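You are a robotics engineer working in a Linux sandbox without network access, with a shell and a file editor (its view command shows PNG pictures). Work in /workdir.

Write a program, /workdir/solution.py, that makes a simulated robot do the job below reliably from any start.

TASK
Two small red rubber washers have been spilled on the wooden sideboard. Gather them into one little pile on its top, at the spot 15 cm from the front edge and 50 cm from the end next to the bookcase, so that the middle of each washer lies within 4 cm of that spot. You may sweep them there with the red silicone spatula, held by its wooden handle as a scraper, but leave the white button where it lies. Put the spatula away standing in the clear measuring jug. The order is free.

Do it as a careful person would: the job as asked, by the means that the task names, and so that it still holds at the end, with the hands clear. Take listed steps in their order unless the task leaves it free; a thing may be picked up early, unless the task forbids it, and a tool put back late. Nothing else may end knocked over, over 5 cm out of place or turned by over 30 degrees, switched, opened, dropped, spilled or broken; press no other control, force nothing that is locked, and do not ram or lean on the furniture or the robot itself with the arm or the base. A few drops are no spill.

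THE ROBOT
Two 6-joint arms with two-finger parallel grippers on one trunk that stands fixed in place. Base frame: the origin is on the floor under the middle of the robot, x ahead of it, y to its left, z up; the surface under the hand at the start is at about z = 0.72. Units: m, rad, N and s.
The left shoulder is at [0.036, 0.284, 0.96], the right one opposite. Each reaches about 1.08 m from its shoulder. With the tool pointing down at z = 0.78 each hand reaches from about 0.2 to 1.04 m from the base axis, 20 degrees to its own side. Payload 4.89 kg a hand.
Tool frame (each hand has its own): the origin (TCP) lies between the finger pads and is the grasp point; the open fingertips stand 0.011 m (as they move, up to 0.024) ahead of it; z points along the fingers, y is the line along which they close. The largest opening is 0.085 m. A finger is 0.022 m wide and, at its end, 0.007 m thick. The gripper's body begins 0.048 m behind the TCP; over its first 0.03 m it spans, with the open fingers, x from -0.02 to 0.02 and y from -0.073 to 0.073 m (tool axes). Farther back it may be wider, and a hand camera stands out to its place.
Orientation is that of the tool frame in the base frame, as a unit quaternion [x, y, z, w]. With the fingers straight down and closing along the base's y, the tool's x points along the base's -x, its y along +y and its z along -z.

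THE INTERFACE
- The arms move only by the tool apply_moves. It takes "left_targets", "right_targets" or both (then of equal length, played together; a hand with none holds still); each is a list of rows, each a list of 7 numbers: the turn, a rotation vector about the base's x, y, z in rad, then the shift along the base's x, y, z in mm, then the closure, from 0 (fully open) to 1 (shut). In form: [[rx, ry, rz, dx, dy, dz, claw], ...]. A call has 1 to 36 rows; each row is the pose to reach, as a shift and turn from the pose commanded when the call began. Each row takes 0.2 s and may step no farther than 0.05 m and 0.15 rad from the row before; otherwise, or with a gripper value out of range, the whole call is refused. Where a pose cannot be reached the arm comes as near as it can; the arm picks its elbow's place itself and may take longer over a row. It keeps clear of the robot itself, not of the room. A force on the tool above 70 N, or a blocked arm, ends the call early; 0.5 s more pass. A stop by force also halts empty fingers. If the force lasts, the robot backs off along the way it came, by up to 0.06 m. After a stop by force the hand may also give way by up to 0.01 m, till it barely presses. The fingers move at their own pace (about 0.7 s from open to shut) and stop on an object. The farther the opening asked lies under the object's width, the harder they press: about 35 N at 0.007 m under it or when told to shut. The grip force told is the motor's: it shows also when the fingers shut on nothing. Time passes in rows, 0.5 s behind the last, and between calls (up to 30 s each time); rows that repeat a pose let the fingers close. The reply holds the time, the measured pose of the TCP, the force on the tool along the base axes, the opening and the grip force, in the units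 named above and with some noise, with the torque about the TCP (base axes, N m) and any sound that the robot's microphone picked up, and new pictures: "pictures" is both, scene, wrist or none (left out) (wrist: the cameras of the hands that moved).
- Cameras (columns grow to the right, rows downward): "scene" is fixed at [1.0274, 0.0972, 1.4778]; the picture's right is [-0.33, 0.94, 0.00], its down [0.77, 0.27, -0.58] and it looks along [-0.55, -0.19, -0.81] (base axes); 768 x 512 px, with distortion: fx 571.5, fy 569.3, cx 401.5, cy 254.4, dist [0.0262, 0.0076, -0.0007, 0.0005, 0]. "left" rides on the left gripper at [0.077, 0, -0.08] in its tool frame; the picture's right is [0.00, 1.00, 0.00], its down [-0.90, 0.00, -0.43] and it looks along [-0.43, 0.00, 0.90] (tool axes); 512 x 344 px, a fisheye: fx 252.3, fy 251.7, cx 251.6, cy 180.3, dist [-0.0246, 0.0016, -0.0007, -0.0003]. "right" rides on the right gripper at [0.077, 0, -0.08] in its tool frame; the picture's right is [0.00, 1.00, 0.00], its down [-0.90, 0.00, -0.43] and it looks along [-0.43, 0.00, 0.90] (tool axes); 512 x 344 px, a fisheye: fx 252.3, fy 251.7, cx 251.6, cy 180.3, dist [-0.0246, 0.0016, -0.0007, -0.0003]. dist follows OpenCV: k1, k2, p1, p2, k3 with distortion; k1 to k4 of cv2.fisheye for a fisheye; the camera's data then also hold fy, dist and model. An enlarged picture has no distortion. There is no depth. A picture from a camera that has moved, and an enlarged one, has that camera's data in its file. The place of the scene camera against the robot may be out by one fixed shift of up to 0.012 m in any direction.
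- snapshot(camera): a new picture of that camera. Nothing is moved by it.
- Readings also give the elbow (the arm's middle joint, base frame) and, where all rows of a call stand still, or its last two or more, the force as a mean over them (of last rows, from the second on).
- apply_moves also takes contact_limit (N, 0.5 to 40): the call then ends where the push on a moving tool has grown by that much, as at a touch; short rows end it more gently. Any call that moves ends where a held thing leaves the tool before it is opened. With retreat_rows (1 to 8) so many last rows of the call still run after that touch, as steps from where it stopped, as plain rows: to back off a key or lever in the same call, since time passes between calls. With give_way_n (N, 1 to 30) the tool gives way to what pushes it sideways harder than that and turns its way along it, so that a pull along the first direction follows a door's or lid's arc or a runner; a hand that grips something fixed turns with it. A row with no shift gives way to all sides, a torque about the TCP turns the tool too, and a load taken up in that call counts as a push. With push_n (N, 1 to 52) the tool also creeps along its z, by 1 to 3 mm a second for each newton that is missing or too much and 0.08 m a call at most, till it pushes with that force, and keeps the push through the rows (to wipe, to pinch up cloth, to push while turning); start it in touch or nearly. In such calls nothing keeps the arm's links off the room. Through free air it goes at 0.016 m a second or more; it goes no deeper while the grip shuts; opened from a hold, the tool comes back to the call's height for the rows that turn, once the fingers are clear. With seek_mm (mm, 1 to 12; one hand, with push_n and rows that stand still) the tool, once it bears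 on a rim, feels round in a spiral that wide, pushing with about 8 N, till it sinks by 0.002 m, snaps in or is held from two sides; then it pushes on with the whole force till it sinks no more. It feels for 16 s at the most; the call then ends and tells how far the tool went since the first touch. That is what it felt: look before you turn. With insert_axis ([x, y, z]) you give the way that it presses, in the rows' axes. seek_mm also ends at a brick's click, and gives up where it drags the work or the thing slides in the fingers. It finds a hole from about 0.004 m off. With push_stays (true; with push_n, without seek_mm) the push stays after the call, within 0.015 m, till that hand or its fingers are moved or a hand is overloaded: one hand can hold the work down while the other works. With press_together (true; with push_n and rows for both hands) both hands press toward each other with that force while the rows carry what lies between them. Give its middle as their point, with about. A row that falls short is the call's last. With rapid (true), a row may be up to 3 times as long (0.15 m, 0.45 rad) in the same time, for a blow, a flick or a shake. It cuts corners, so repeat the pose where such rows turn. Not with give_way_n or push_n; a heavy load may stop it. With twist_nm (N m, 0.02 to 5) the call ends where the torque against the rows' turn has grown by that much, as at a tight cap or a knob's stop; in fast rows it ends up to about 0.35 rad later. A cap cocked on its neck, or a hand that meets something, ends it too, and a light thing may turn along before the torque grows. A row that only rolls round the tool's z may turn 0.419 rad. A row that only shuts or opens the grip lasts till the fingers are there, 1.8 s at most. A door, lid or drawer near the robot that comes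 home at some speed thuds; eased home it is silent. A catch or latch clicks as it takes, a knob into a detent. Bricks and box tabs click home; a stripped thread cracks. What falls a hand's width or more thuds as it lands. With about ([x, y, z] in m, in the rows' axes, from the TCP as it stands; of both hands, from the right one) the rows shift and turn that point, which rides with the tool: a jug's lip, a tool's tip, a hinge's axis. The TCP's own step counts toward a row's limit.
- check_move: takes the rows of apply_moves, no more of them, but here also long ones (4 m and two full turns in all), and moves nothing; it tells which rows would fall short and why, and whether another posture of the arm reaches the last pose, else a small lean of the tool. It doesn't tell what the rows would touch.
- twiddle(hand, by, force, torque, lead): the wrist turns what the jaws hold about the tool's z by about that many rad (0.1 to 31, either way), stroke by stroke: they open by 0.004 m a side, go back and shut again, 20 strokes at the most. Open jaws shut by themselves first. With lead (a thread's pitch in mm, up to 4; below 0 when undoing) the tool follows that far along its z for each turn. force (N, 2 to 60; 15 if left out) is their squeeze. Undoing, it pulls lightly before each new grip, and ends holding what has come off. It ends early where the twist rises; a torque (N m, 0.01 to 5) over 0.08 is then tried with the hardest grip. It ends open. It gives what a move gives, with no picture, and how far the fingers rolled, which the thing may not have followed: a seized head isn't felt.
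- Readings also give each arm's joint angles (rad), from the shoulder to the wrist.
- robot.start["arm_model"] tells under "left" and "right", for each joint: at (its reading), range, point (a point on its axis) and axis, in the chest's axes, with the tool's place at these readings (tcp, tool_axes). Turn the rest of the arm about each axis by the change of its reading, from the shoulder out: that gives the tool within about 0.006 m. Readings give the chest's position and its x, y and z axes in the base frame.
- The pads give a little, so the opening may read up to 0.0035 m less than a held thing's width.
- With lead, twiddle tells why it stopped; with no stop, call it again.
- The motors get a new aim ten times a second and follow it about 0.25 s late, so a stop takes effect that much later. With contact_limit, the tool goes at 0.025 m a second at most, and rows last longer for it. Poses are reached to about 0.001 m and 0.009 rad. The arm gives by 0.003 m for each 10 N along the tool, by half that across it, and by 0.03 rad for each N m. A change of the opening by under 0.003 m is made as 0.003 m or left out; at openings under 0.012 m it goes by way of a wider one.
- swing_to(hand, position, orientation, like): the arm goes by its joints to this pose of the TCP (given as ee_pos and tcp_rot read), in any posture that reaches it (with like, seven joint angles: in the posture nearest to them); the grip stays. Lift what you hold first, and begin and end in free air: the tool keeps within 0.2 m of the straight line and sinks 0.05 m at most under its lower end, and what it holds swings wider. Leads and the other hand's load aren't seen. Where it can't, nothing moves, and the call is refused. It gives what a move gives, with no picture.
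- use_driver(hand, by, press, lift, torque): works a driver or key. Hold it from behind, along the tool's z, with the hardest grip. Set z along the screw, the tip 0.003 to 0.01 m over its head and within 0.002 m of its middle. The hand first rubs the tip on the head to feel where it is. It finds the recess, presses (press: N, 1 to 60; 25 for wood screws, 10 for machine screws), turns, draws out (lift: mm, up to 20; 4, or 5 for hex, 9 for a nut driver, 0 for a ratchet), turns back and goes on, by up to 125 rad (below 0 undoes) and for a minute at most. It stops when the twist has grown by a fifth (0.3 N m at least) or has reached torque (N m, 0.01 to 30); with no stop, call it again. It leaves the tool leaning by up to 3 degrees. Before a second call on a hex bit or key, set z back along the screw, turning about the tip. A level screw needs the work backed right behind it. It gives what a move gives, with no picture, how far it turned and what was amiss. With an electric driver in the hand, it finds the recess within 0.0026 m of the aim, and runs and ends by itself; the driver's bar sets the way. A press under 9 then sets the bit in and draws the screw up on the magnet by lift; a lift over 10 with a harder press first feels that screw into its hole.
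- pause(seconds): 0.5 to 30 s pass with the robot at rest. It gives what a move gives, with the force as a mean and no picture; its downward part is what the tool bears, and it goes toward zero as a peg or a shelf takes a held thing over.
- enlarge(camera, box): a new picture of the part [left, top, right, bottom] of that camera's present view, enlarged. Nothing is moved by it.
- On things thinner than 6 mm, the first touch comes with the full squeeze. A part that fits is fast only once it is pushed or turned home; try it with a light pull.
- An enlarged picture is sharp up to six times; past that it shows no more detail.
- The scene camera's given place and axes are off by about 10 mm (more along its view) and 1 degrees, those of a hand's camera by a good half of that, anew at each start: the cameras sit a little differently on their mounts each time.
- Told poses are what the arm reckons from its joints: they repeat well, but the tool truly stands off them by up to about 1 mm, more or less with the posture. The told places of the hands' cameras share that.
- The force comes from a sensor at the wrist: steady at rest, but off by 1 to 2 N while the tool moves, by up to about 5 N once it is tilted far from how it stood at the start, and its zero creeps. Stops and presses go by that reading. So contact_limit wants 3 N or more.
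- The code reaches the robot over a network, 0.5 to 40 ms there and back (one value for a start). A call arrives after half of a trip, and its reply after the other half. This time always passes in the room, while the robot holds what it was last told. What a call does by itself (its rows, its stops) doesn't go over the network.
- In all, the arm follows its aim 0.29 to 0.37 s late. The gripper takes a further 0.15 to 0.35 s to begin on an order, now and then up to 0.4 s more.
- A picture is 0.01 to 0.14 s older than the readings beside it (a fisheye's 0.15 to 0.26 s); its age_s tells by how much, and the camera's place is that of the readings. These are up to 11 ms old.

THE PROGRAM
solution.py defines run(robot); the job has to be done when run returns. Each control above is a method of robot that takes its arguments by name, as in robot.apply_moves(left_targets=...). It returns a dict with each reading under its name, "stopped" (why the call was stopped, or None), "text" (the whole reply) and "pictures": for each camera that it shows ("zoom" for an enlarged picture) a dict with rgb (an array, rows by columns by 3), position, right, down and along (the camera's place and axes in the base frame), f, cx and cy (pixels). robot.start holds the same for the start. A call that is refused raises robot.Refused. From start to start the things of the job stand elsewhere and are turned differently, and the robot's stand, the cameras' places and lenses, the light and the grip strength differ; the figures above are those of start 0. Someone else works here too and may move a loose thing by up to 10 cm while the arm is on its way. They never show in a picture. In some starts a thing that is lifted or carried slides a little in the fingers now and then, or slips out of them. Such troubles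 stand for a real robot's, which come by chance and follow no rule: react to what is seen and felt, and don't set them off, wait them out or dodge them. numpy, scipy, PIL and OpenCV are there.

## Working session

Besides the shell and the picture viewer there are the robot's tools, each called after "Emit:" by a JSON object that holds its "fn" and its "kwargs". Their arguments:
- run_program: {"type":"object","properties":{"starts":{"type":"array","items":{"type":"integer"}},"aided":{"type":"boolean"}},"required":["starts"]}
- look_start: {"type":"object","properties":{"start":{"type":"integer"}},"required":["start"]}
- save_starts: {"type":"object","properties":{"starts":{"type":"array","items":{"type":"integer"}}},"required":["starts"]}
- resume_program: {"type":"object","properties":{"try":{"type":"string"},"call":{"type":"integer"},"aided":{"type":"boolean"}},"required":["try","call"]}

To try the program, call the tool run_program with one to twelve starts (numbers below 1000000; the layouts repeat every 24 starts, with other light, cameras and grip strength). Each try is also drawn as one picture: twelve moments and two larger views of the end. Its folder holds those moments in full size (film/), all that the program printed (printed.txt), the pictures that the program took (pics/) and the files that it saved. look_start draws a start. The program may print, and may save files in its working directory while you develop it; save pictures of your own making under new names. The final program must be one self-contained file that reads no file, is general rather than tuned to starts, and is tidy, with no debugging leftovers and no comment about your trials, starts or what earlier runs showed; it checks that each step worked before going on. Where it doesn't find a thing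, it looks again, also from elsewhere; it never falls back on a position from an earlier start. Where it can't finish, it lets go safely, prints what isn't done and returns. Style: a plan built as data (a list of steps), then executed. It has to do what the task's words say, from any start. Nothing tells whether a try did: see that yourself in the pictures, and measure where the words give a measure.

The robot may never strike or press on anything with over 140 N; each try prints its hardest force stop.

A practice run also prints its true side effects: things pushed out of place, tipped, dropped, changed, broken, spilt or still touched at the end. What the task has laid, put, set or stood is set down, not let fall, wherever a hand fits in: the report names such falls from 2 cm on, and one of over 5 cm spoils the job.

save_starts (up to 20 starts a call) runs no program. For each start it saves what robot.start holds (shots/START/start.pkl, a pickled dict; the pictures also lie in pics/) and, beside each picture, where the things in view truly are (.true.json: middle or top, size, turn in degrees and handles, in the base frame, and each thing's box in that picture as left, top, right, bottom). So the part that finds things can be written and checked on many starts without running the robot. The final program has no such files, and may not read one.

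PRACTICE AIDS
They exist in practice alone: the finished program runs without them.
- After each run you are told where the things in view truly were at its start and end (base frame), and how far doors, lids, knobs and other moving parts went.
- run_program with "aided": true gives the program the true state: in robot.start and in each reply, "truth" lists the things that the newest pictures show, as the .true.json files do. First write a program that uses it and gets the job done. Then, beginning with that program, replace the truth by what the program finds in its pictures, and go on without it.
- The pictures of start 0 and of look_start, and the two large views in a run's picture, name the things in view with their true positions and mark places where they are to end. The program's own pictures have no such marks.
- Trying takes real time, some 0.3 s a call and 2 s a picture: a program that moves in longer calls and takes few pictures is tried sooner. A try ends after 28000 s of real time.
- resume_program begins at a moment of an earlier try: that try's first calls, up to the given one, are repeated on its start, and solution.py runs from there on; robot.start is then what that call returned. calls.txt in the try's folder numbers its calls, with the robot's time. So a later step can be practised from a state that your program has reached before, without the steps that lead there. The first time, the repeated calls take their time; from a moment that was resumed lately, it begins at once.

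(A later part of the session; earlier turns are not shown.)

```bash
cd /workdir && cat src/p6_sweep.py src/p7_plan.py
```

```text
# ---------------------------------------------------------------------------- sweeping

# The blade skims just over the top with its tip ahead, like a scraper. A stroke's style is the
# blade's tilt, the face that pushes, and how far behind the washer it comes down.
Style = namedtuple('Style', 'tilt face behind cost')
STYLES = [Style(np.radians(tilt), face, behind, tilt_cost + face_cost + behind_cost)
          for tilt, tilt_cost in ((11, 0), (4, 0.08), (-6, 0.3))
          for face, face_cost in ((1, 0), (-1, 0.08))
          for behind, behind_cost in ((0.028, 0), (0.021, 0.05))]
SKIM, BLADE_HOVER, BLADE_TO_WASHER, WASHERS_APART = 0.0007, 0.022, 0.014, 0.026
LONGEST_STROKE, LONGEST_PUSH, PUSH_STEP = 0.1, 0.045, 0.005
EXPOSURE_WEIGHT = 8

Stroke = namedtuple('Stroke', 'cost style blade target')
Stroke.__doc__ = """A straight stroke: the blade's pose at its start, and where the washer is to go."""


def blade_paths(room, washer, target):
    """For each style: the blade's poses along a stroke, and its cost, which is high where they are exposed."""
    washer, target = washer[..., None, None, :], target[..., None, None, :]
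    way, length = unit(level(target - washer)), gap(target, washer)[..., 0]
    tilt, face, behind, cost = np.array(STYLES).T[..., None, None]
    part = np.linspace(0, 1, 4)[:, None]
    tips = level((1 - part) * (washer - behind * way) + part * (target - BLADE_TO_WASHER * way)) + TOP_Z * UP
    blades = pose_of(tips, face * way, np.sin(tilt) * way - np.cos(tilt) * UP)
    exposed = 1 + EXPOSURE_WEIGHT * room.exposure(blades).mean(-1)
    return blades, (1 + length / LONGEST_STROKE) / 2 * (cost.ravel() + 0.06 * exposed) + length * exposed


def best_stroke(job, name, washer, target):
    """The best stroke from here to the target that the arm can make, or None."""
    hand = job.left
    blades, cost = blade_paths(job.room, washer, target)
    tools = shifted((blades @ np.linalg.inv(hand.hold))[:, :, None], np.array([0.001, BLADE_HOVER])[:, None] * UP)
    cost += 0.1 * hand.arm.toil(hand.pose, tools[:, 0, 1])
    cost += 0.15 * np.array([job.stalls[style.tilt, style.face] for style in STYLES])
    cost[~hand.arm.reaches(tools).all((1, 2)) | (job.room.board.inset(blades[:, 0, :3, 3]) < 0.002)] = np.inf
    for index in np.argsort(cost)[:np.isfinite(cost).sum()]:
        if hand.room_left(tools[index, 0], (name,)).min() > 0 and hand.room_left(tools[index, 1:], (0, 1)).min() > 0:
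            return Stroke(cost[index], STYLES[index], blades[index, 0], target)
    return None


def strokes_along(job, name, washer, target):
    """The strokes that take a washer straight to the target, or None."""
    line = np.linspace(washer, target, 30)
    if any(distance.min() < min(distance[0], WASHER_RADIUS + 0.008) - 1e-4 for obstacle, distance
           in job.room.distances(line).items() if obstacle in ('jug', 'metronome', 'button')):
        return None
    stops = np.linspace(washer, target, int(np.ceil(gap(washer, target) / LONGEST_STROKE)) + 1)
    strokes = list(itertools.takewhile(bool, (best_stroke(job, name, *part) for part in zip(stops, stops[1:]))))
    return strokes if len(strokes) == len(stops) - 1 else None


def pushed_along(other, washer, targets):
    """Where the other washer ends when this one is swept straight to each target."""
    way = unit(level(targets - washer))
    ahead = np.sum((other - washer) * way, -1)
    aside = np.abs(np.cross(way, other - washer)[..., 2])
    front = gap(targets, washer) + np.sqrt(np.maximum(WASHERS_APART ** 2 - aside ** 2, 0))
    caught = (ahead > -0.03) & (aside < BLADE_HALF_WIDTH + 0.008)
    return other + np.where(caught, np.maximum(front - ahead, 0), 0)[..., None] * way


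def plan_stroke(job, name):
    """The first stroke on the best way to the pile: straight, or round one corner."""
    room, washer = job.room, job.room.washers[name]
    spot, other = level(room.spot) + washer[2] * UP, room.washers.get(1 - name, washer + 1)
    radius, angle = grid((0.005, 0.01, 0.015, 0.02), np.radians(np.arange(0, 360, 30)))
    goals = spot + radius[:, None] * heading(angle)
    corners = top_cells(room.board, 0.02, WASHER_HEIGHT / 2).reshape(-1, 3)
    out, back = gap(corners, washer), gap(corners, spot)
    corners = corners[(room.board.inset(corners) > 0.045) & (out > 0.025) & (back > 0.04)
                      & (out + back < gap(washer, spot) + 0.3)]

    def ways_from(start, count):
        """The best goals from this place, each with how untidy it leaves the pile."""
        moved = pushed_along(other, start, goals)
        partner = moved if gap(other, spot) < 0.06 else goals + WASHERS_APART * unit(level(other - spot))
        untidy = (gap(goals, spot) ** 2 + gap(partner, spot) ** 2) / 0.004 + 3 * gap(moved, other)
        untidy[gap(goals, start) < 0.006] = np.inf
        return [(untidy[index], goals[index]) for index in np.argsort(untidy)[:count]]

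    ways = [(untidy, [washer, goal]) for untidy, goal in ways_from(washer, 12)]
    ways += [(untidy + 0.2 + 3 * gap(pushed_along(other, washer, corner), other), [washer, corner, goal])
             for corner in corners for untidy, goal in ways_from(corner, 2)]
    bounds = [extra + blade_paths(room, np.array(way[:-1]), np.array(way[1:]))[1].min(-1).sum() for extra, way in ways]
    best, first, tries = np.inf, None, 0
    for index in np.argsort(bounds):
        if bounds[index] > best or tries > 15:
            break
        extra, way = ways[index]
        legs = list(itertools.takewhile(bool, (strokes_along(job, name, *leg) for leg in zip(way, way[1:]))))
        cost = extra + sum(stroke.cost for leg in legs for stroke in leg)
        if len(legs) == len(way) - 1 and cost < best:
            best, first = cost, legs[0][0]._replace(target=way[1])
        tries += first is not None
    if first is None:
        raise Setback('no way was found to sweep a washer to the spot')
    return first


def set_blade_down(hand, blade):
    """Feel for the top, which also tells how far the spatula stands out of the fingers."""
    tools = shifted(blade @ np.linalg.inv(hand.hold), np.array([0.006, -0.015])[:, None] * UP)
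    touched = hand.move(tools, (0.004, 0.001), limit=3)
    height = hand.tip[2] - TOP_Z
    hand.hold = shifted(hand.hold, height * hand.hold[:3, 2])
    if not touched or height > 0.012:
        raise Setback('the blade did not find the top where it should be')


def next_push(job, name, stroke, way):
    """The blade's shifts for a push on toward the target, and the washer's shift; None if it can't go on.

    A washer that has drifted toward a corner of the blade is first brought back to its middle.
    """
    hand, washer = job.left, job.room.washers[name]
    offset, remaining = level(washer - hand.tip), level(stroke.target - washer)
    ahead, aside = offset @ way - BLADE_TO_WASHER, offset - (offset @ way) * way
    sag = TOP_Z + SKIM - hand.tip[2]
    if (not -0.008 < ahead < 0.03 or np.linalg.norm(aside) > 0.02 or abs(sag) > 0.0015
            or remaining @ way < max(0.9 * np.linalg.norm(remaining), 0.005)
            or (hand.pose @ hand.hold)[:3, 2] @ stroke.blade[:3, 2] < np.cos(0.06)):
        return None
    advance = remaining / np.ceil(np.linalg.norm(remaining) / LONGEST_PUSH)
    back = min(ahead - 0.004, 0) * way
    centred = [back, back + aside, ahead * way + aside + advance], [0 * way, ahead * way + advance]
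    for shifts in centred[int(np.linalg.norm(aside) < 0.005):]:
        tools = shifted(hand.pose, np.linspace(shifts[-2], shifts[-1], 5) + 0.002 * UP)
        if hand.room_left(tools, (0, 1)).min() > -0.005:
            return np.array(shifts) + sag * UP, advance
    return None


def strays(job):
    """The washers that are still to be swept, the nearest to the spot first."""
    room = job.room
    allowed = 0.027 if job.rounds[sweep] < 10 else SPOT_RADIUS - 0.008
    away = {name: gap(place, room.spot) for name, place in room.washers.items() if name not in room.missing}
    return sorted((name for name in away if away[name] > allowed), key=away.get)


def gathered(job):
    room = job.room
    return not room.missing & {0, 1} and all(gap(place, room.spot) < SPOT_RADIUS - 0.004
                                             for place in room.washers.values())


def sweep(job):
    """Set the blade down behind a washer, and push for as long as the washer is seen in front of it."""
    hand, room, name = job.left, job.room, strays(job)[0]
    job.stalls[sweep] += 1
    if job.stalls[sweep] % 5 == 0:
        put_down(job)
        raise Setback('the strokes get nowhere, so the spatula is taken anew')
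    stroke, start = plan_stroke(job, name), room.washers[name]
    way = unit(level(stroke.target - start))
    job.stalls[stroke.style.tilt, stroke.style.face] += 1
    hand.travel(shifted(stroke.blade @ np.linalg.inv(hand.hold), BLADE_HOVER * UP))
    job.look(hand)
    if gap(room.washers[name], start) > 0.007 or not hand.holds_as_scraper():
        return
    set_blade_down(hand, stroke.blade)
    seen, jammed = {name}, False
    while name in seen and not jammed and (push := next_push(job, name, stroke, way)):
        before = room.washers[name]
        jammed = hand.move(shifted(hand.pose, push[0]), PUSH_STEP, limit=4)
        room.washers[name] = before + (0 if jammed else push[1])
        seen = job.look(hand)
        jammed |= gap(room.washers[name], before) < 0.003
    hand.move(shifted(hand.pose, np.array([0.002, BLADE_HOVER])[:, None] * UP - 0.008 * way), 0.012)
    if name not in seen:
        seen = job.look(hand)
    for _ in range(2):
        if name not in seen:
            seen = job.look_at(hand, room.washers[name])
    if gap(room.washers[name], start) > 0.3 * min(gap(start, stroke.target), LONGEST_STROKE):
        job.stalls.clear()
    job.expect(name, seen, 'a washer')


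# ---------------------------------------------------------------------------- putting the spatula away

JUG_LEAN = np.radians(20)


def ways_into_jug(job):
    """For each way to lean the spatula into the jug, best first: the tool's poses from above to the floor."""
    hand, foot = job.left, job.room.jug
    swing, face = grid(np.radians(np.arange(-180, 180, 15)), (-1, 1))
    away = heading(azimuth(foot - hand.arm.base) + swing)[:, None]
    part = np.linspace(0, 1, 5)[:, None]
    tips = foot + 0.02 * part * away + ((JUG_HEIGHT + 0.025) * (1 - part) + JUG_FLOOR * part) * UP
    axis = np.sin(JUG_LEAN) * away - np.cos(JUG_LEAN) * UP
    tools = pose_of(tips, face[:, None, None] * away, axis) @ np.linalg.inv(hand.hold)
    drawn_back = shifted(tools[:, -1], -0.1 * tools[:, -1, :3, 2])
    good = ((hand.room_left(tools, ('jug', 'sideboard')).min(1) > 0.005)
            & (hand.room_left(drawn_back, ('jug', 'sideboard')) > 0))
    cost = hand.arm.toil(hand.pose, tools[:, 0]) + 2.5 * hand.exposure(tools[:, 0])
    return tools[good][np.argsort(cost[good])]


def stand_in_jug(job):
    """Lean the spatula into the jug till it touches the floor, let go, and draw the hand back."""
    hand, room = job.left, job.room
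    ways, pile_stood, water = ways_into_jug(job), gathered(job), room.jug + JUG_WATER * UP
    short_of = shifted(ways[:, :1], -np.arange(0, 0.2, 0.04)[:, None] * unit(level(ways[:, :1, :3, 2])))
    short_of = short_of.reshape(-1, 4, 4)[hand.room_left(short_of).ravel() > 0.005]
    hand.travel(short_of[job.in_view(hand, short_of, water[None], ('jug', 'spatula'))])
    if 'jug' not in job.look(hand):
        job.expect('jug', job.look_at(hand, water, through=('jug',)), 'the jug')
    ways = ways_into_jug(job)
    ways = ways[np.argsort(effort(ways[:, 0], hand.pose))]
    if len(ways) == 0 or effort(ways[0, 0], hand.pose) > 0.2 or gathered(job) < pile_stood:
        return
    above, floor = ways[0, 0], ways[0, -1]
    hand.travel(above)
    touched = hand.move([above, shifted(floor, 0.012 * UP), shifted(floor, -0.02 * UP)], (0.005, 0.005, 0.0015), limit=3)
    job.look(hand)
    stands = touched and hand.tip[2] < TOP_Z + 0.025 and gap(hand.tip, room.jug) < JUG_FOOT_RADIUS
    if not stands or gathered(job) < pile_stood:
        hand.move(above, 0.01)
        raise Setback('a washer has been moved' if stands else 'the blade did not come to the floor of the jug')
    hand.hold, room.stowed = None, True
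    hand.open_to(HANDLE_OPENING)
    hand.move(shifted(hand.pose, -0.1 * hand.pose[:3, 2]), 0.012)
    job.expect('spatula', job.look_at(hand, room.jug + JUG_WATER * UP, through=('jug',)), 'the spatula')


def clear_hands(job):
    """Raise the hands out of the way, after a last look at the pile."""
    try:
        if not job.left.is_parked():
            job.look_at(job.left, job.room.spot)
    finally:
        for hand in job.hands:
            hand.park()


def recover(job):
    """After a setback, open empty fingers and lift off whatever they were near."""
    for hand in job.hands:
        if hand.hold is None and hand.opening == 0:
            hand.open_to(HANDLE_OPENING)
        lifted = shifted(hand.pose, 0.03 * UP)
        if (job.room.surveyed and not hand.is_parked() and hand.arm.reaches(lifted)
                and hand.room_left(hand.pose[None])[0] < 0.012):
            hand.move(lifted, 0.012)


# ---------------------------------------------------------------------------- the plan

Step = namedtuple('Step', 'goal action ready done rounds')

PLAN = [
    Step('measure the sideboard', survey, rounds=3,
         ready=lambda job: True,
         done=lambda job: job.room.surveyed),
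    Step('find the washers, the spatula and the jug', search, rounds=20,
         ready=lambda job: job.room.surveyed,
         done=lambda job: not job.room.missing),
    Step('take the spatula by its handle', take_spatula, rounds=18,
         ready=lambda job: not job.room.missing & {'spatula', 'jug'} and not given_up(job, stand_in_jug),
         done=lambda job: job.left.holds_as_scraper() or job.room.stowed),
    Step('sweep the washers together at the spot', sweep, rounds=40,
         ready=lambda job: job.left.holds_as_scraper(),
         done=lambda job: not strays(job)),
    Step('stand the spatula in the jug', stand_in_jug, rounds=8,
         ready=lambda job: job.left.hold is not None,
         done=lambda job: job.room.stowed),
    Step('let go of the spatula', put_down, rounds=3,
         ready=lambda job: True,
         done=lambda job: not holder(job)),
    Step('clear the hands', clear_hands, rounds=3,
         ready=lambda job: job.room.surveyed and not holder(job),
         done=lambda job: all(hand.is_parked() for hand in job.hands)),
]


def given_up(job, action):
    return any(step.action is action and job.rounds[action] >= step.rounds for step in PLAN)


def next_step(job):
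    """The first step that can be taken and isn't done, or None."""
    return next((step for step in PLAN
                 if not given_up(job, step.action) and step.ready(job) and not step.done(job)), None)


def run(robot):
    job = Job(robot)
    while step := next_step(job):
        job.rounds[step.action] += 1
        try:
            step.action(job)
        except Setback as setback:
            print(f'Trying to {step.goal}: {setback}.')
            with contextlib.suppress(Setback):
                recover(job)
    results = {'the washers lie at the spot': job.room.surveyed and gathered(job),
               'the spatula stands in the jug': job.room.stowed and 'spatula' not in job.room.missing,
               'the hands are clear': all(hand.is_parked() for hand in job.hands)}
    for result, holds in results.items():
        print('Done:' if holds else 'Not done:', result)
```

```bash
cd /workdir && cat src/p4_looking.py && cat dev/mockall.sh && cat dev/build.sh
```

```text
# ---------------------------------------------------------------------------- looking

class Job:
    """The robot, its latest readings, and what it has seen."""

    def __init__(self, robot):
        self.robot, self.readings, self.room = robot, dict(robot.start), Room()
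        self.left, self.right = self.hands = [Hand(name, self) for name in HANDS]
        self.errors = {camera: np.zeros(6) for camera in CAMERAS}
        self.first_views = [self.view(*shot) for shot in robot.start['pictures'].items()]
        self.rounds, self.stalls = Counter(), Counter()

    def call(self, control, **arguments):
        try:
            reply = getattr(self.robot, control)(**arguments)
        except self.robot.Refused as refusal:
            raise Setback(f'a call was refused: {refusal}') from refusal
        self.readings.update(reply)
        return reply

    def view(self, camera, picture=None):
        picture = picture or self.call('snapshot', camera=camera)['pictures'][camera]
        body = np.vstack([hand.arm.balls(hand.pose, hand.reading('grip_width')) for hand in self.hands])
        return View(camera, picture, self.errors, body)

    def look(self, hand):
        """Take pictures with this hand's camera and the scene camera; gives the names of what is seen."""
        views = [self.view(hand.name), self.view('scene')]
        if hand.holds_as_scraper():
            holds = (find_hold(view, hand.pose, held_length(hand.hold)) for view in views)
            hand.hold = next((hold for hold in holds if hold is not None), hand.hold)
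        return self.note(views)

    def look_at(self, hand, points, through=()):
        """Bring the hand's camera to another place, where it has these points in clear view, and look."""
        points = np.reshape(points, (-1, 3))
        bearings = np.radians(np.arange(0, 360, 30))
        turns = np.concatenate([turned(hand.pose, bearings), pose_of(UP, heading(bearings), -UP)])
        right, down, distance = grid((-0.4, 0, 0.4), (-0.55, -0.2, 0.1), (0.25, 0.32, 0.4, 0.5))
        sights = carry(hand.camera, distance[:, None] * unit(np.column_stack([right, down, 1 + 0 * down])))
        nudges = np.column_stack(grid((-0.06, 0, 0.06), (-0.06, 0, 0.06), (0, 0.04, 0.08)))
        poses = shifted(turns[:, None], points.mean(0) - carry(turns, sights)).reshape(-1, 4, 4)
        poses = np.concatenate([shifted(hand.pose, nudges), poses])
        poses = poses[(hand.room_left(poses) > 0.012) & (effort(poses, hand.pose) > 0.03)]
        poses = poses[self.in_view(hand, poses, points, through)]
        sight = (poses @ hand.camera)[:, :3, 3] - points.mean(0)
        coarseness = np.sum(sight ** 2, -1) / sight[:, 2]
        hand.travel(poses[np.argsort(hand.arm.toil(hand.pose, poses) + coarseness + 2 * hand.exposure(poses))])
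        return self.look(hand)

    def in_view(self, hand, poses, points, through):
        """For each pose, whether the camera sees all the points from above, with nothing between."""
        cameras = poses @ hand.camera
        x, y, z = np.moveaxis(carry(np.linalg.inv(cameras), points), -1, 0)
        sights = points - cameras[:, None, :3, 3]
        good = (np.abs(x) < z) & (np.abs(y) < 0.66 * z) & (unit(sights)[..., 2] < -0.6)
        body = hand.balls(poses, hold=None if 'spatula' in through else hand.hold)[:, None]
        offsets = body[..., :3] - cameras[:, None, None, :3, 3]
        part = np.clip(np.sum(offsets * sights[:, :, None], -1) / np.sum(sights ** 2, -1)[..., None], 0, 1)
        passing = np.linalg.norm(offsets - part[..., None] * sights[:, :, None], axis=-1)
        own = np.linalg.norm(offsets, axis=-1) < body[..., 3] + 0.02
        good &= np.all(own | (passing > 1.2 * body[..., 3] + 0.018 * part), -1)
        rays = points[:, None] - np.linspace(0.06, 0.9, 15)[:, None] * sights[:, :, None]
        for name, distance in self.room.distances(rays).items():
            if name in {'jug', 'metronome', 'bookcase', 'trunk'} - set(through):
                good &= distance.min(-1) > 0.008
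        return good.all(-1)

    def note(self, views):
        """Bring the places of the things up to date; gives the names of what these views show."""
        room = self.room
        seen = self._note_washers(views) | self._note_jug(views)
        if all(hand.hold is None for hand in self.hands):
            seen |= self._note_spatula(views)
        room.metronome = self._place_of(views, metronome_solid(room.board), room.metronome)[0]
        whites = [(view, place) for view in views for place in find_discs(view, room.board, WHITE)]
        for (_, place), *others in cluster(whites, 0.012):
            if others and (room.button is None or gap(place, room.button) < MOVED_AT_MOST):
                room.button = place
                break
        room.missing -= seen
        return seen

    def _note_washers(self, views):
        room = self.room
        reds = [(view, place) for view in views for place in find_discs(view, room.board, RED)]
        sightings = [group[0] for group in cluster(reds, 0.014)][:6]

        def misfit(name, sighting):
            if sighting is None:
                return MOVED_AT_MOST
            distance = gap(sighting[1], room.washers[name]) if name in room.washers else 0
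            return min(distance, 0.9 * MOVED_AT_MOST) if name in room.missing else distance

        pair = min(itertools.permutations(sightings + [None, None], 2),
                   key=lambda pair: misfit(0, pair[0]) + misfit(1, pair[1]))
        seen = {name: sighting for name, sighting in enumerate(pair) if sighting is not None}
        for name, (view, place) in seen.items():
            if name in room.missing or view.grain(place) < 0.0022 or gap(place, room.washers[name]) > 0.008:
                room.washers[name] = place
        return set(seen)

    def _place_of(self, views, solid, last, lost=False):
        """Where a solid thing stands now, and whether the views show it. While hidden, it stays where it was."""
        place, match = (None, 0) if last is None else fit_solid(views, solid, last)
        if match < 0.55 and (lost or last is None or shows_solid(views, solid, last)):
            other, other_match = find_solid(views, self.room.board, solid, None if lost else last)
            if other_match > max(match + 0.12, 0.45):
                place, match = other, other_match
        return (place, True) if match > 0.42 else (last, False)

    def _note_jug(self, views):
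        room, last = self.room, self.room.jug
        room.jug, seen = self._place_of(views, jug_solid(), last, 'jug' in room.missing)
        if seen and (room.jug_handle is None or gap(room.jug, last) > 0.015):
            room.jug_handle = find_jug_handle(views, room.jug)
        return {'jug'} if seen else set()

    def _note_spatula(self, views):
        room = self.room
        if room.jug is not None:
            reds = np.array([red_in_jug(view, room.board, room.jug) for view in views])
            if np.sum(reds > 0.15) >= (1 if room.stowed else 2) and not np.any(reds < 0.15):
                room.stowed = True
                return {'spatula'}
        poses = (find_spatula(some, room.board, room.spatula) for some in (views, views[:1]))
        pose = next((pose for pose in poses if pose is not None), None)
        if pose is None:
            return set()
        room.spatula, room.stowed = pose, False
        return {'spatula'}

    def expect(self, name, seen, what):
        """Have a thing searched for unless it was seen."""
        if name not in seen:
            self.room.missing.add(name)
            raise Setback(f'{what} is not where it was')


# Places for the left hand over the top, as u, v and the angle by which its camera looks toward the end.
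OUTLOOKS = ((0.85, 0.08, 0.0), (0.70, 0.10, 1.2), (0.48, 0.00, 0.0), (0.42, 0.08, -1.2), (0.28, 0.00, 0.4))


def go_to_outlook(job, number):
    """Bring the left hand to an outlook; each time round, they lie a little elsewhere."""
    board, hand = job.room.board, job.left
    lap, index = divmod(number, len(OUTLOOKS))
    u, v, angle = np.add(OUTLOOKS[index], np.sin(2.0 * lap) * np.array([0.06, 0.04, 0.5]))
    pose = pose_of(board.at(u, v, 0.33), -heading(azimuth(board.backward) - angle), -UP)
    inward, up = grid(np.arange(0, 0.3, 0.02), (0, 0.04, 0.08, 0.12))
    shifts = inward[:, None] * unit(level(hand.arm.base - pose[:3, 3])) + up[:, None] * UP
    poses = shifted(pose, shifts[np.argsort(inward + up)])
    hand.travel(poses[hand.room_left(poses) > 0.025])


def survey(job):
    """Raise both hands, look over the top from several sides, and measure it."""
    room = job.room
    for hand in (job.right, job.left):
        if not hand.is_parked():
            hand.move([shifted(hand.pose, max(TOP_Z + 0.38 - hand.pose[2, 3], 0) * UP), hand.arm.parked()])
    views = [job.view(camera) for camera in CAMERAS]
    room.board = rough_sideboard(job.first_views + views)
    room.board = find_end(job.first_views + views, room.board)
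    for index in range(len(OUTLOOKS)):
        go_to_outlook(job, (job.rounds[survey] - 1) * len(OUTLOOKS) + index)
        views.append(job.view('left'))
    calibrate(views, room.board, job.errors)
    room.board = fit_edges(views, find_end(views, room.board))
    job.note(views)
    room.surveyed = True


def search(job):
    """Look for what is missing from another side, with the hands free."""
    if holder(job):
        put_down(job)
    go_to_outlook(job, job.rounds[search] + 1)
    job.look(job.left)


cd /workdir; export OMP_NUM_THREADS=1; (python3 dev/mock.py $(seq 0 11 | sed "s/$/$1/") > /tmp/m1a.txt &  python3 dev/mock.py $(seq 12 23 | sed "s/$/$1/") > /tmp/m1b.txt; wait); cat /tmp/m1a.txt /tmp/m1b.txt | sed 's/|.*L0.22[0-9]/|/' | cut -c1-${2:-170}
cd /workdir; cat src/p*.py > solution.py; [ "$1" = final ] || cat dev/rec.py >> solution.py; python3 -c "exec(open('/workdir/solution.py').read())"
```

```bash
cd /workdir && cat dev/mock.py && cat dev/slips.py && cat dev/pushes2.py
```

```text
"""Kinematic stand-in for the robot, with perception replaced by the truth: tests the planners."""
exec(open('/workdir/dev/lib.py').read())
import traceback,os
TRACE=os.environ.get('TRACE')
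JUGS={16:((0.831,-0.041),-28),17:((1.007,0.058),-152),18:((1.06,0.243),144),23:((0.936,0.154),34)}
class Fake:
    class Refused(Exception): pass
    def __init__(s,n,seed=None):
        s.start=pickle.load(open(f'/workdir/shots/{n}/start.pkl','rb')); s.d={k:v for k,v in s.start.items() if k!='pictures'}
        tr=truth(n); g=lambda k:[t for t in tr if t['name']==k]; s.board=b=true_board(n); f=lambda p,h=0:np.array([p[0],p[1],.72+h])
        s.washers={i:f(t['centre'],.002) for i,t in enumerate(g('tap washer'))}; s.button=f(g('coat button')[0]['centre'],.002); s.metronome=f(g('metronome')[0]['centre'])
        j=(g('water jug')[0]['top'],g('water jug')[0]['yaw']) if g('water jug') else JUGS[n]; s.jug,s.jug_handle=f(j[0]),np.radians(j[1])
        t=g('silicone spatula')[0]; a=np.radians(t['yaw']); s.spatula=lying(f(t['centre'])+(.133-BLADE_MIDDLE)*heading(a),a)
        s.pose={h:tp(s.d,h) for h in HANDS}; s.held=None; s.stowed=False; s.clock=s.hold_time=s.risk=0; s.t0=time.process_time(); s.calls=0; s.looks=0; s.events=[]; s.by=Counter(); s.rng=np.random.default_rng(seed or 0)
        if seed:
            what=s.rng.choice(['spatula','jug','w0','w1'])
            for _ in range(200):
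                sh=s.rng.uniform(.04,.1)*heading(s.rng.uniform(0,7)); R=Room(); R.board=b; R.surveyed=True
                for k in('button','metronome','jug','jug_handle','spatula'): setattr(R,k,getattr(s,k))
                R.washers=dict(s.washers)
                if what=='spatula': new=turned(shifted(s.spatula,sh),s.rng.uniform(-.4,.4)); B=placed(new,spatula_balls()); ig='spatula'
                elif what=='jug': new=s.jug+sh; B=np.array([[*(new+.02*UP),.05],[*(new+.08*UP+.06*heading(s.jug_handle)),.05]]); ig='jug'
                else: ig=int(what[1]); new=s.washers[ig]+sh; B=np.array([[*new,.012]])
                if R.clearances(B,(ig,'sideboard')).min()>.005 and (b.inset(B[:,:3])-B[:,3]).min()>.01 and (what!='jug' or gap(new,b.at(*SPOT))>.11):
                    if ig in(0,1): s.washers[ig]=new
                    else: setattr(s,what,new)
                    s.events.append(f'moved {what} {(b.axes@sh)[:2].round(2)}'); break
    def apply_moves(s,contact_limit=None,**k):
        (key,rows),=k.items(); h=key[:-8]; A=s.pose[h]; stopped=None; prev=np.zeros(6); s.calls+=1; s.tick(.5+time.process_time()-s.t0); assert len(rows)<=36
        for r in np.array(rows):
            if np.linalg.norm(r[3:6]-prev[3:])>50 or (Rotation.from_rotvec(r[:3])*Rotation.from_rotvec(prev[:3]).inv()).magnitude()>.15: raise s.Refused('step')
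            prev=r[:6]; T=np.eye(4); T[:3,:3]=Rotation.from_rotvec(r[:3]).as_matrix()@A[:3,:3]; T[:3,3]=A[:3,3]+r[3:6]/1000; s.tick(.2)
            if s.held and s.held[0]==h:
                S=T@s.held[1]; old=s.spatula
                if abs(S[2,2])>.8 and s.board.inset(S[:3,3])>0:
                    floor=.72+(JUG_FLOOR if gap(S[:3,3],s.jug)<.04 else 0)
                    if S[2,3]<floor-1e-5: assert contact_limit,'rammed'; T[2,3]+=floor-S[2,3]; S=T@s.held[1]; stopped='touch'
                    if S[2,3]<.723 and gap(S[:3,3],old[:3,3])>1e-4:
                        e=unit(level(S[:3,3]-old[:3,3]))
                        for i in (0,1):
                            w=s.washers[i]; a=(w-S[:3,3])@e
                            if 0<a<.014 and abs(np.cross(e,w-S[:3,3])[2])<.028: s.washers[i]=w+(.014-a)*(e+np.cross(UP,e)*s.rng.normal(0,.2))+e*(s.rng.random()<.03)*.018
                            o=s.washers[1-i]-s.washers[i]
                            if np.linalg.norm(o)<.024: s.washers[1-i]=s.washers[i]+.024*unit(o)
                s.spatula=S
            s.pose[h]=T
            if stopped: break
        c=rows[-1][6]; w=.085*(1-c)
        if c==1:
            if not s.held:
                H=np.linalg.inv(s.pose[h])@s.spatula; tw=np.arcsin(H[1,2])
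                if abs(tw)>.05: p=carry(s.pose[h],PAD_MIDDLE[None])[0]; L=gap(p,s.spatula[:3,3]); ax=unit(level(s.spatula[:3,2]-H[1,2]*s.pose[h][:3,1])); s.spatula=lying(p+(L-BLADE_MIDDLE)*ax,azimuth(ax)); s.events.append('tw%.0f'%np.degrees(tw))
                H=np.linalg.inv(s.pose[h])@s.spatula; s.held=(h,H); s.events.append(f'{h[0]}:a{np.degrees(np.arctan2(H[0,2],H[2,2])):.0f},L{np.linalg.norm(H[:3,3]-PAD_MIDDLE):.3f}')
            w=.017 if np.linalg.norm(s.held[1][:3,3])>.1 else .054
        elif s.held and s.held[0]==h:
            s.held=None; s.stowed=abs(s.spatula[2,2])>.8
            s.events.append('jug' if s.stowed else 'laid %s %.0f'%(s.board.local(s.spatula[:3,3])[:2].round(2),np.degrees(np.arctan2(s.spatula[:3,2]@s.board.along,s.spatula[:3,2]@s.board.backward))))
        s.d.update({h+'_ee_pos':s.pose[h][:3,3].copy(),h+'_tcp_rot':Rotation.from_matrix(s.pose[h][:3,:3]).as_quat(),h+'_grip_width':w,'stopped':stopped})
        s.t0=time.process_time(); return dict(s.d)
    def tick(s,dt):
        s.clock+=dt
        if s.held:
            R=Room(); R.board=s.board; R.metronome=s.metronome; R.jug=s.jug; s.hold_time+=dt
            if TRACE and R.exposure(s.spatula)>.3 and gap(s.spatula[:3,3],s.jug)>.04: print('   %.1f dt%.1f e%.2f'%(s.clock,dt,R.exposure(s.spatula)),(1000*s.board.local(s.spatula[:3,3])).round().astype(int),(s.board.axes@s.spatula[:3,2]).round(2),(s.board.axes@s.spatula[:3,0]).round(1),file=sys.stderr)
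            if gap(s.spatula[:3,3],s.jug)>.04: e=dt*R.exposure(s.spatula); s.risk+=e; s.by[next((f.name for f in traceback.extract_stack()[::-1] if f.name in('stand_in_jug','look_at','travel','sweep','pick_up','lay_down')),'?')[:4]+('J' if any(f.name=='stand_in_jug' for f in traceback.extract_stack()) else '')]+=e
def _note(job,views):
    s,r=job.robot,job.room; s.looks+=1; s.tick(1.5)
    for k in('button','metronome','jug','jug_handle'): setattr(r,k,getattr(s,k))
    r.washers={i:w+level(s.rng.normal(0,.001,3)) for i,w in s.washers.items()}; r.stowed=s.stowed; r.missing=set()
    if not s.held: r.spatula=s.spatula if s.stowed else turned(shifted(s.spatula,level(s.rng.normal(0,.001,3))),s.rng.normal(0,.005))
    return {0,1,'jug','spatula'}
Job.view=lambda job,*a:job
Job.note=_note
find_hold=lambda job,tool,L:job.robot.held[1]
rough_sideboard=lambda v:v[0].robot.board
find_end=fit_edges=lambda v,b:b
calibrate=lambda *a:None
_sb=set_blade_down
def set_blade_down(hand,blade):
    f=sys._getframe(1); st=f.f_locals['stroke'].style
    hand.job.robot.events.append('%d%s%s'%(round(np.degrees(st.tilt)),'fb'[int(st.face<0)],'*'*int(st.behind<.025))); return _sb(hand,blade)
if __name__=='__main__':
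    import io
    for a in sys.argv[1:]:
        n,seed=(list(map(int,a.split(':')))+[None])[:2]; F=Fake(n,seed); t=time.time(); out=io.StringIO()
        try:
            with contextlib.redirect_stdout(out): run(F)
        except Exception: print([(f.name,f.lineno) for f in traceback.extract_tb(sys.exc_info()[2])],repr(sys.exc_info()[1]))
        msgs=Counter(l for l in out.getvalue().splitlines() if not l.startswith('Done'))
        print(a,'%.0fs hold %.0f risk %.0f'%(F.clock,F.hold_time,F.risk),' '.join('%s%.1f'%x for x in F.by.items() if x[1]>.5),'cpu %.0f|'%(time.time()-t),' '.join(F.events),'|',[round(1000*gap(w,F.board.at(*SPOT))) for w in F.washers.values()],dict(msgs) or '',flush=True)
"""slips.py RUNS: pose at each slip and where the spatula ended"""
exec(open('/workdir/dev/lib.py').read())
np.set_printoptions(legacy='1.25',suppress=True,linewidth=200)
for run in sys.argv[1:]:
    log=pickle.load(open(f'/workdir/runs/{run}/log.pkl','rb')); T=true_board(int(run.split('start')[1])); d={}; hold=0; ev=[]
    for i,(n,k,r) in enumerate(log):
        prev=dict(d); d.update(r)
        if n!='apply_moves': continue
        h='left' if 'left_targets' in k else 'right'; H=r['state']['holds'][HANDS.index(h)]
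        if H is None: continue
        hold+=d['clock']-prev['clock']
        if d[h+'_grip_width']<.01:
            S=tp(d,h)@H; nxt=next((t for _,_,q in log[i+1:] for t in q.get('truth') or [] if t['name']=='silicone spatula'),None)
            ev.append('  %d %s t%.0f held%.0f tip%s axis%s -> %s yaw %s'%(i,'>'.join(x[:9] for x in r['stack'] if x!='move'),d['clock'],hold,(1000*T.local(S[:3,3])).round().astype(int),(T.axes@S[:3,2]).round(2),nxt and (1000*T.local(nxt['centre'])).round().astype(int),nxt and round((nxt['yaw']-np.degrees(azimuth(T.along))+180)%360-180)))
    print(run,'hold %.0f'%hold); print('\n'.join(ev)) if ev else None
"""pushes2.py RUNS: one line per push, with true pivot"""
exec(open('/workdir/dev/lib.py').read())
np.set_printoptions(legacy='1.25',suppress=True,linewidth=200)
def pushes(run):
    log=pickle.load(open(f'/workdir/runs/{run}/log.pkl','rb')); d={}; W=None
    def after(i,name,n):
        for j in range(i,min(i+3,len(log))):
            w=[t for t in log[j][2].get('truth') or [] if t['name']==name]
            if len(w)>=n: return w
        return []
    for i,(n,k,r) in enumerate(log):
        prev=dict(d); d.update(r)
        w=[t for t in r.get('truth') or [] if t['name']=='tap washer']
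        if n=='apply_moves' and k.get('contact_limit')==4:
            H=r['state']['holds'][0]; H2=log[min(i+3,len(log)-1)][2]['state']['holds'][0]
            if H2 is None: continue
            A=tp(prev,'left')@H; B=tp(d,'left')@H2; way=unit(level(np.array(k['left_targets'][-1][3:6])))
            w0=min(W,key=lambda w:gap(w['centre'],A[:3,3]+.02*way)); ws=after(i+1,'tap washer',1); w1=min(ws,key=lambda w:gap(w['centre'],B[:3,3]+.014*way)) if ws else None
            tl=lambda P:np.degrees(np.arcsin(P[:3,2]@way)); f=lambda w,P:1000*(w['centre']-P[:3,3])@way
            yield dict(run=run[9:],i=i,first='set_blade_down' in log[i-1][2]['stack'],t0=tl(A),t1=tl(B),face='fb'[int(A[:3,0]@way<0)],len=1000*gap(tp(prev,'left')[:3,3],tp(d,'left')[:3,3]),a0=f(w0,A),a1=f(w1,B) if w1 else np.nan,
                 mv=1000*gap(w0['centre'],w1['centre']) if w1 else np.nan,dyaw=(w1['yaw']-w0['yaw']+180)%360-180 if w1 else np.nan,tilt=w1['tilt'] if w1 else np.nan,h=1000*(B[2,3]-.72),stop=bool(r['stopped']))
        if len(w)==2: W=w
if __name__=='__main__':
    for run in sys.argv[2:]:
        for p in pushes(run):
            if eval(sys.argv[1],{},p): print('{run} {i} {0} {face} tilt {t0:.1f}>{t1:.1f} len {len:.0f} ahead {a0:.0f}>{a1:.0f} moved {mv:.0f} dyaw {dyaw:.0f} wt {tilt} h {h:.1f} {1}'.format('F' if p['first'] else '-','STOP'*p['stop'],**p))
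```

```bash
cd /workdir && time sh dev/mockall.sh "" 150
```

```text
0 172s hold 82 risk 4 trav2.4 travJ0.8 cpu 17| -6b 11f jug | [10, 14] 
1 175s hold 92 risk 4 trav2.7 cpu 8| 11f 11f jug | [26, 10] 
2 189s hold 113 risk 4 trav3.3 cpu 2| 11f 11f jug | [18, 10] 
3 213s hold 148 risk 8 trav2.0 swee1.1 travJ2.7 stanJ1.8 cpu 4| 11f -6f 11f 11f jug | [14, 14] 
4 175s hold 98 risk 6 trav2.6 swee1.3 travJ1.3 cpu 2| 11f -6b jug | [14, 10] 
5 216s hold 152 risk 8 trav3.1 travJ2.7 stanJ1.8 cpu 4| 11f 11b -6f 11f jug | [9, 17] 
6 155s hold 87 risk 9 trav4.1 travJ2.7 stanJ1.8 cpu 6| -6b 11f jug | [14, 10] 
7 161s hold 82 risk 2 trav1.1 cpu 5| -6b -6b jug | [21, 13] 
8 162s hold 85 risk 4 trav0.8 swee0.9 travJ1.3 stanJ1.2 cpu 6| 11f -6b jug | [16, 9] 
9 170s hold 90 risk 7 trav2.3 travJ2.5 stanJ1.8 cpu 5| -6b 11f jug | [15, 14] 
10 163s hold 84 risk 5 trav2.9 travJ1.9 cpu 3| -6b 11f jug | [8, 20] 
11 162s hold 84 risk 3 trav2.0 cpu 3| 11f 11f jug | [11, 14] 
12 152s hold 87 risk 8 trav1.8 swee4.1 travJ1.1 stanJ1.0 cpu 4| 11f 11b jug | [8, 18] 
13 206s hold 139 risk 5 trav3.4 travJ1.3 cpu 4| -6b -6f 11f 11f jug | [23, 11] 
14 178s hold 109 risk 8 trav1.1 swee4.0 travJ1.6 stanJ1.5 cpu 6| 11f 11f 11b jug | [10, 15] 
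15 200s hold 131 risk 2 trav0.5 cpu 4| -6b 11f 11b 11f jug | [17, 11] 
16 152s hold 87 risk 6 trav2.8 travJ2.1 stanJ1.1 cpu 2| -6b 11f jug | [6, 19] 
17 159s hold 95 risk 8 trav3.0 travJ2.7 stanJ1.8 cpu 3| -6b 11f jug | [16, 15] 
18 194s hold 116 risk 2  cpu 2| 11f 11b 11b jug | [21, 10] 
19 167s hold 100 risk 7 trav2.0 travJ3.5 stanJ1.2 cpu 2| -6b 11f jug | [10, 14] 
20 173s hold 96 risk 8 trav3.2 travJ2.9 stanJ1.2 cpu 3| -6b 11f jug | [4, 20] 
21 181s hold 116 risk 3 trav1.8 swee0.7 cpu 5| 11f 11f -6f jug | [15, 24] 
22 225s hold 147 risk 16 trav4.3 swee7.0 travJ2.7 stanJ1.8 cpu 5| -6b -6f* -6f -6f jug | [15, 9] 
23 198s hold 135 risk 10 trav4.9 swee1.2 travJ3.7 cpu 4| -6b 11f* 11f 11f jug | [18, 18] 
real	1m6.508s
user	1m42.420s
sys	0m0.686s
```

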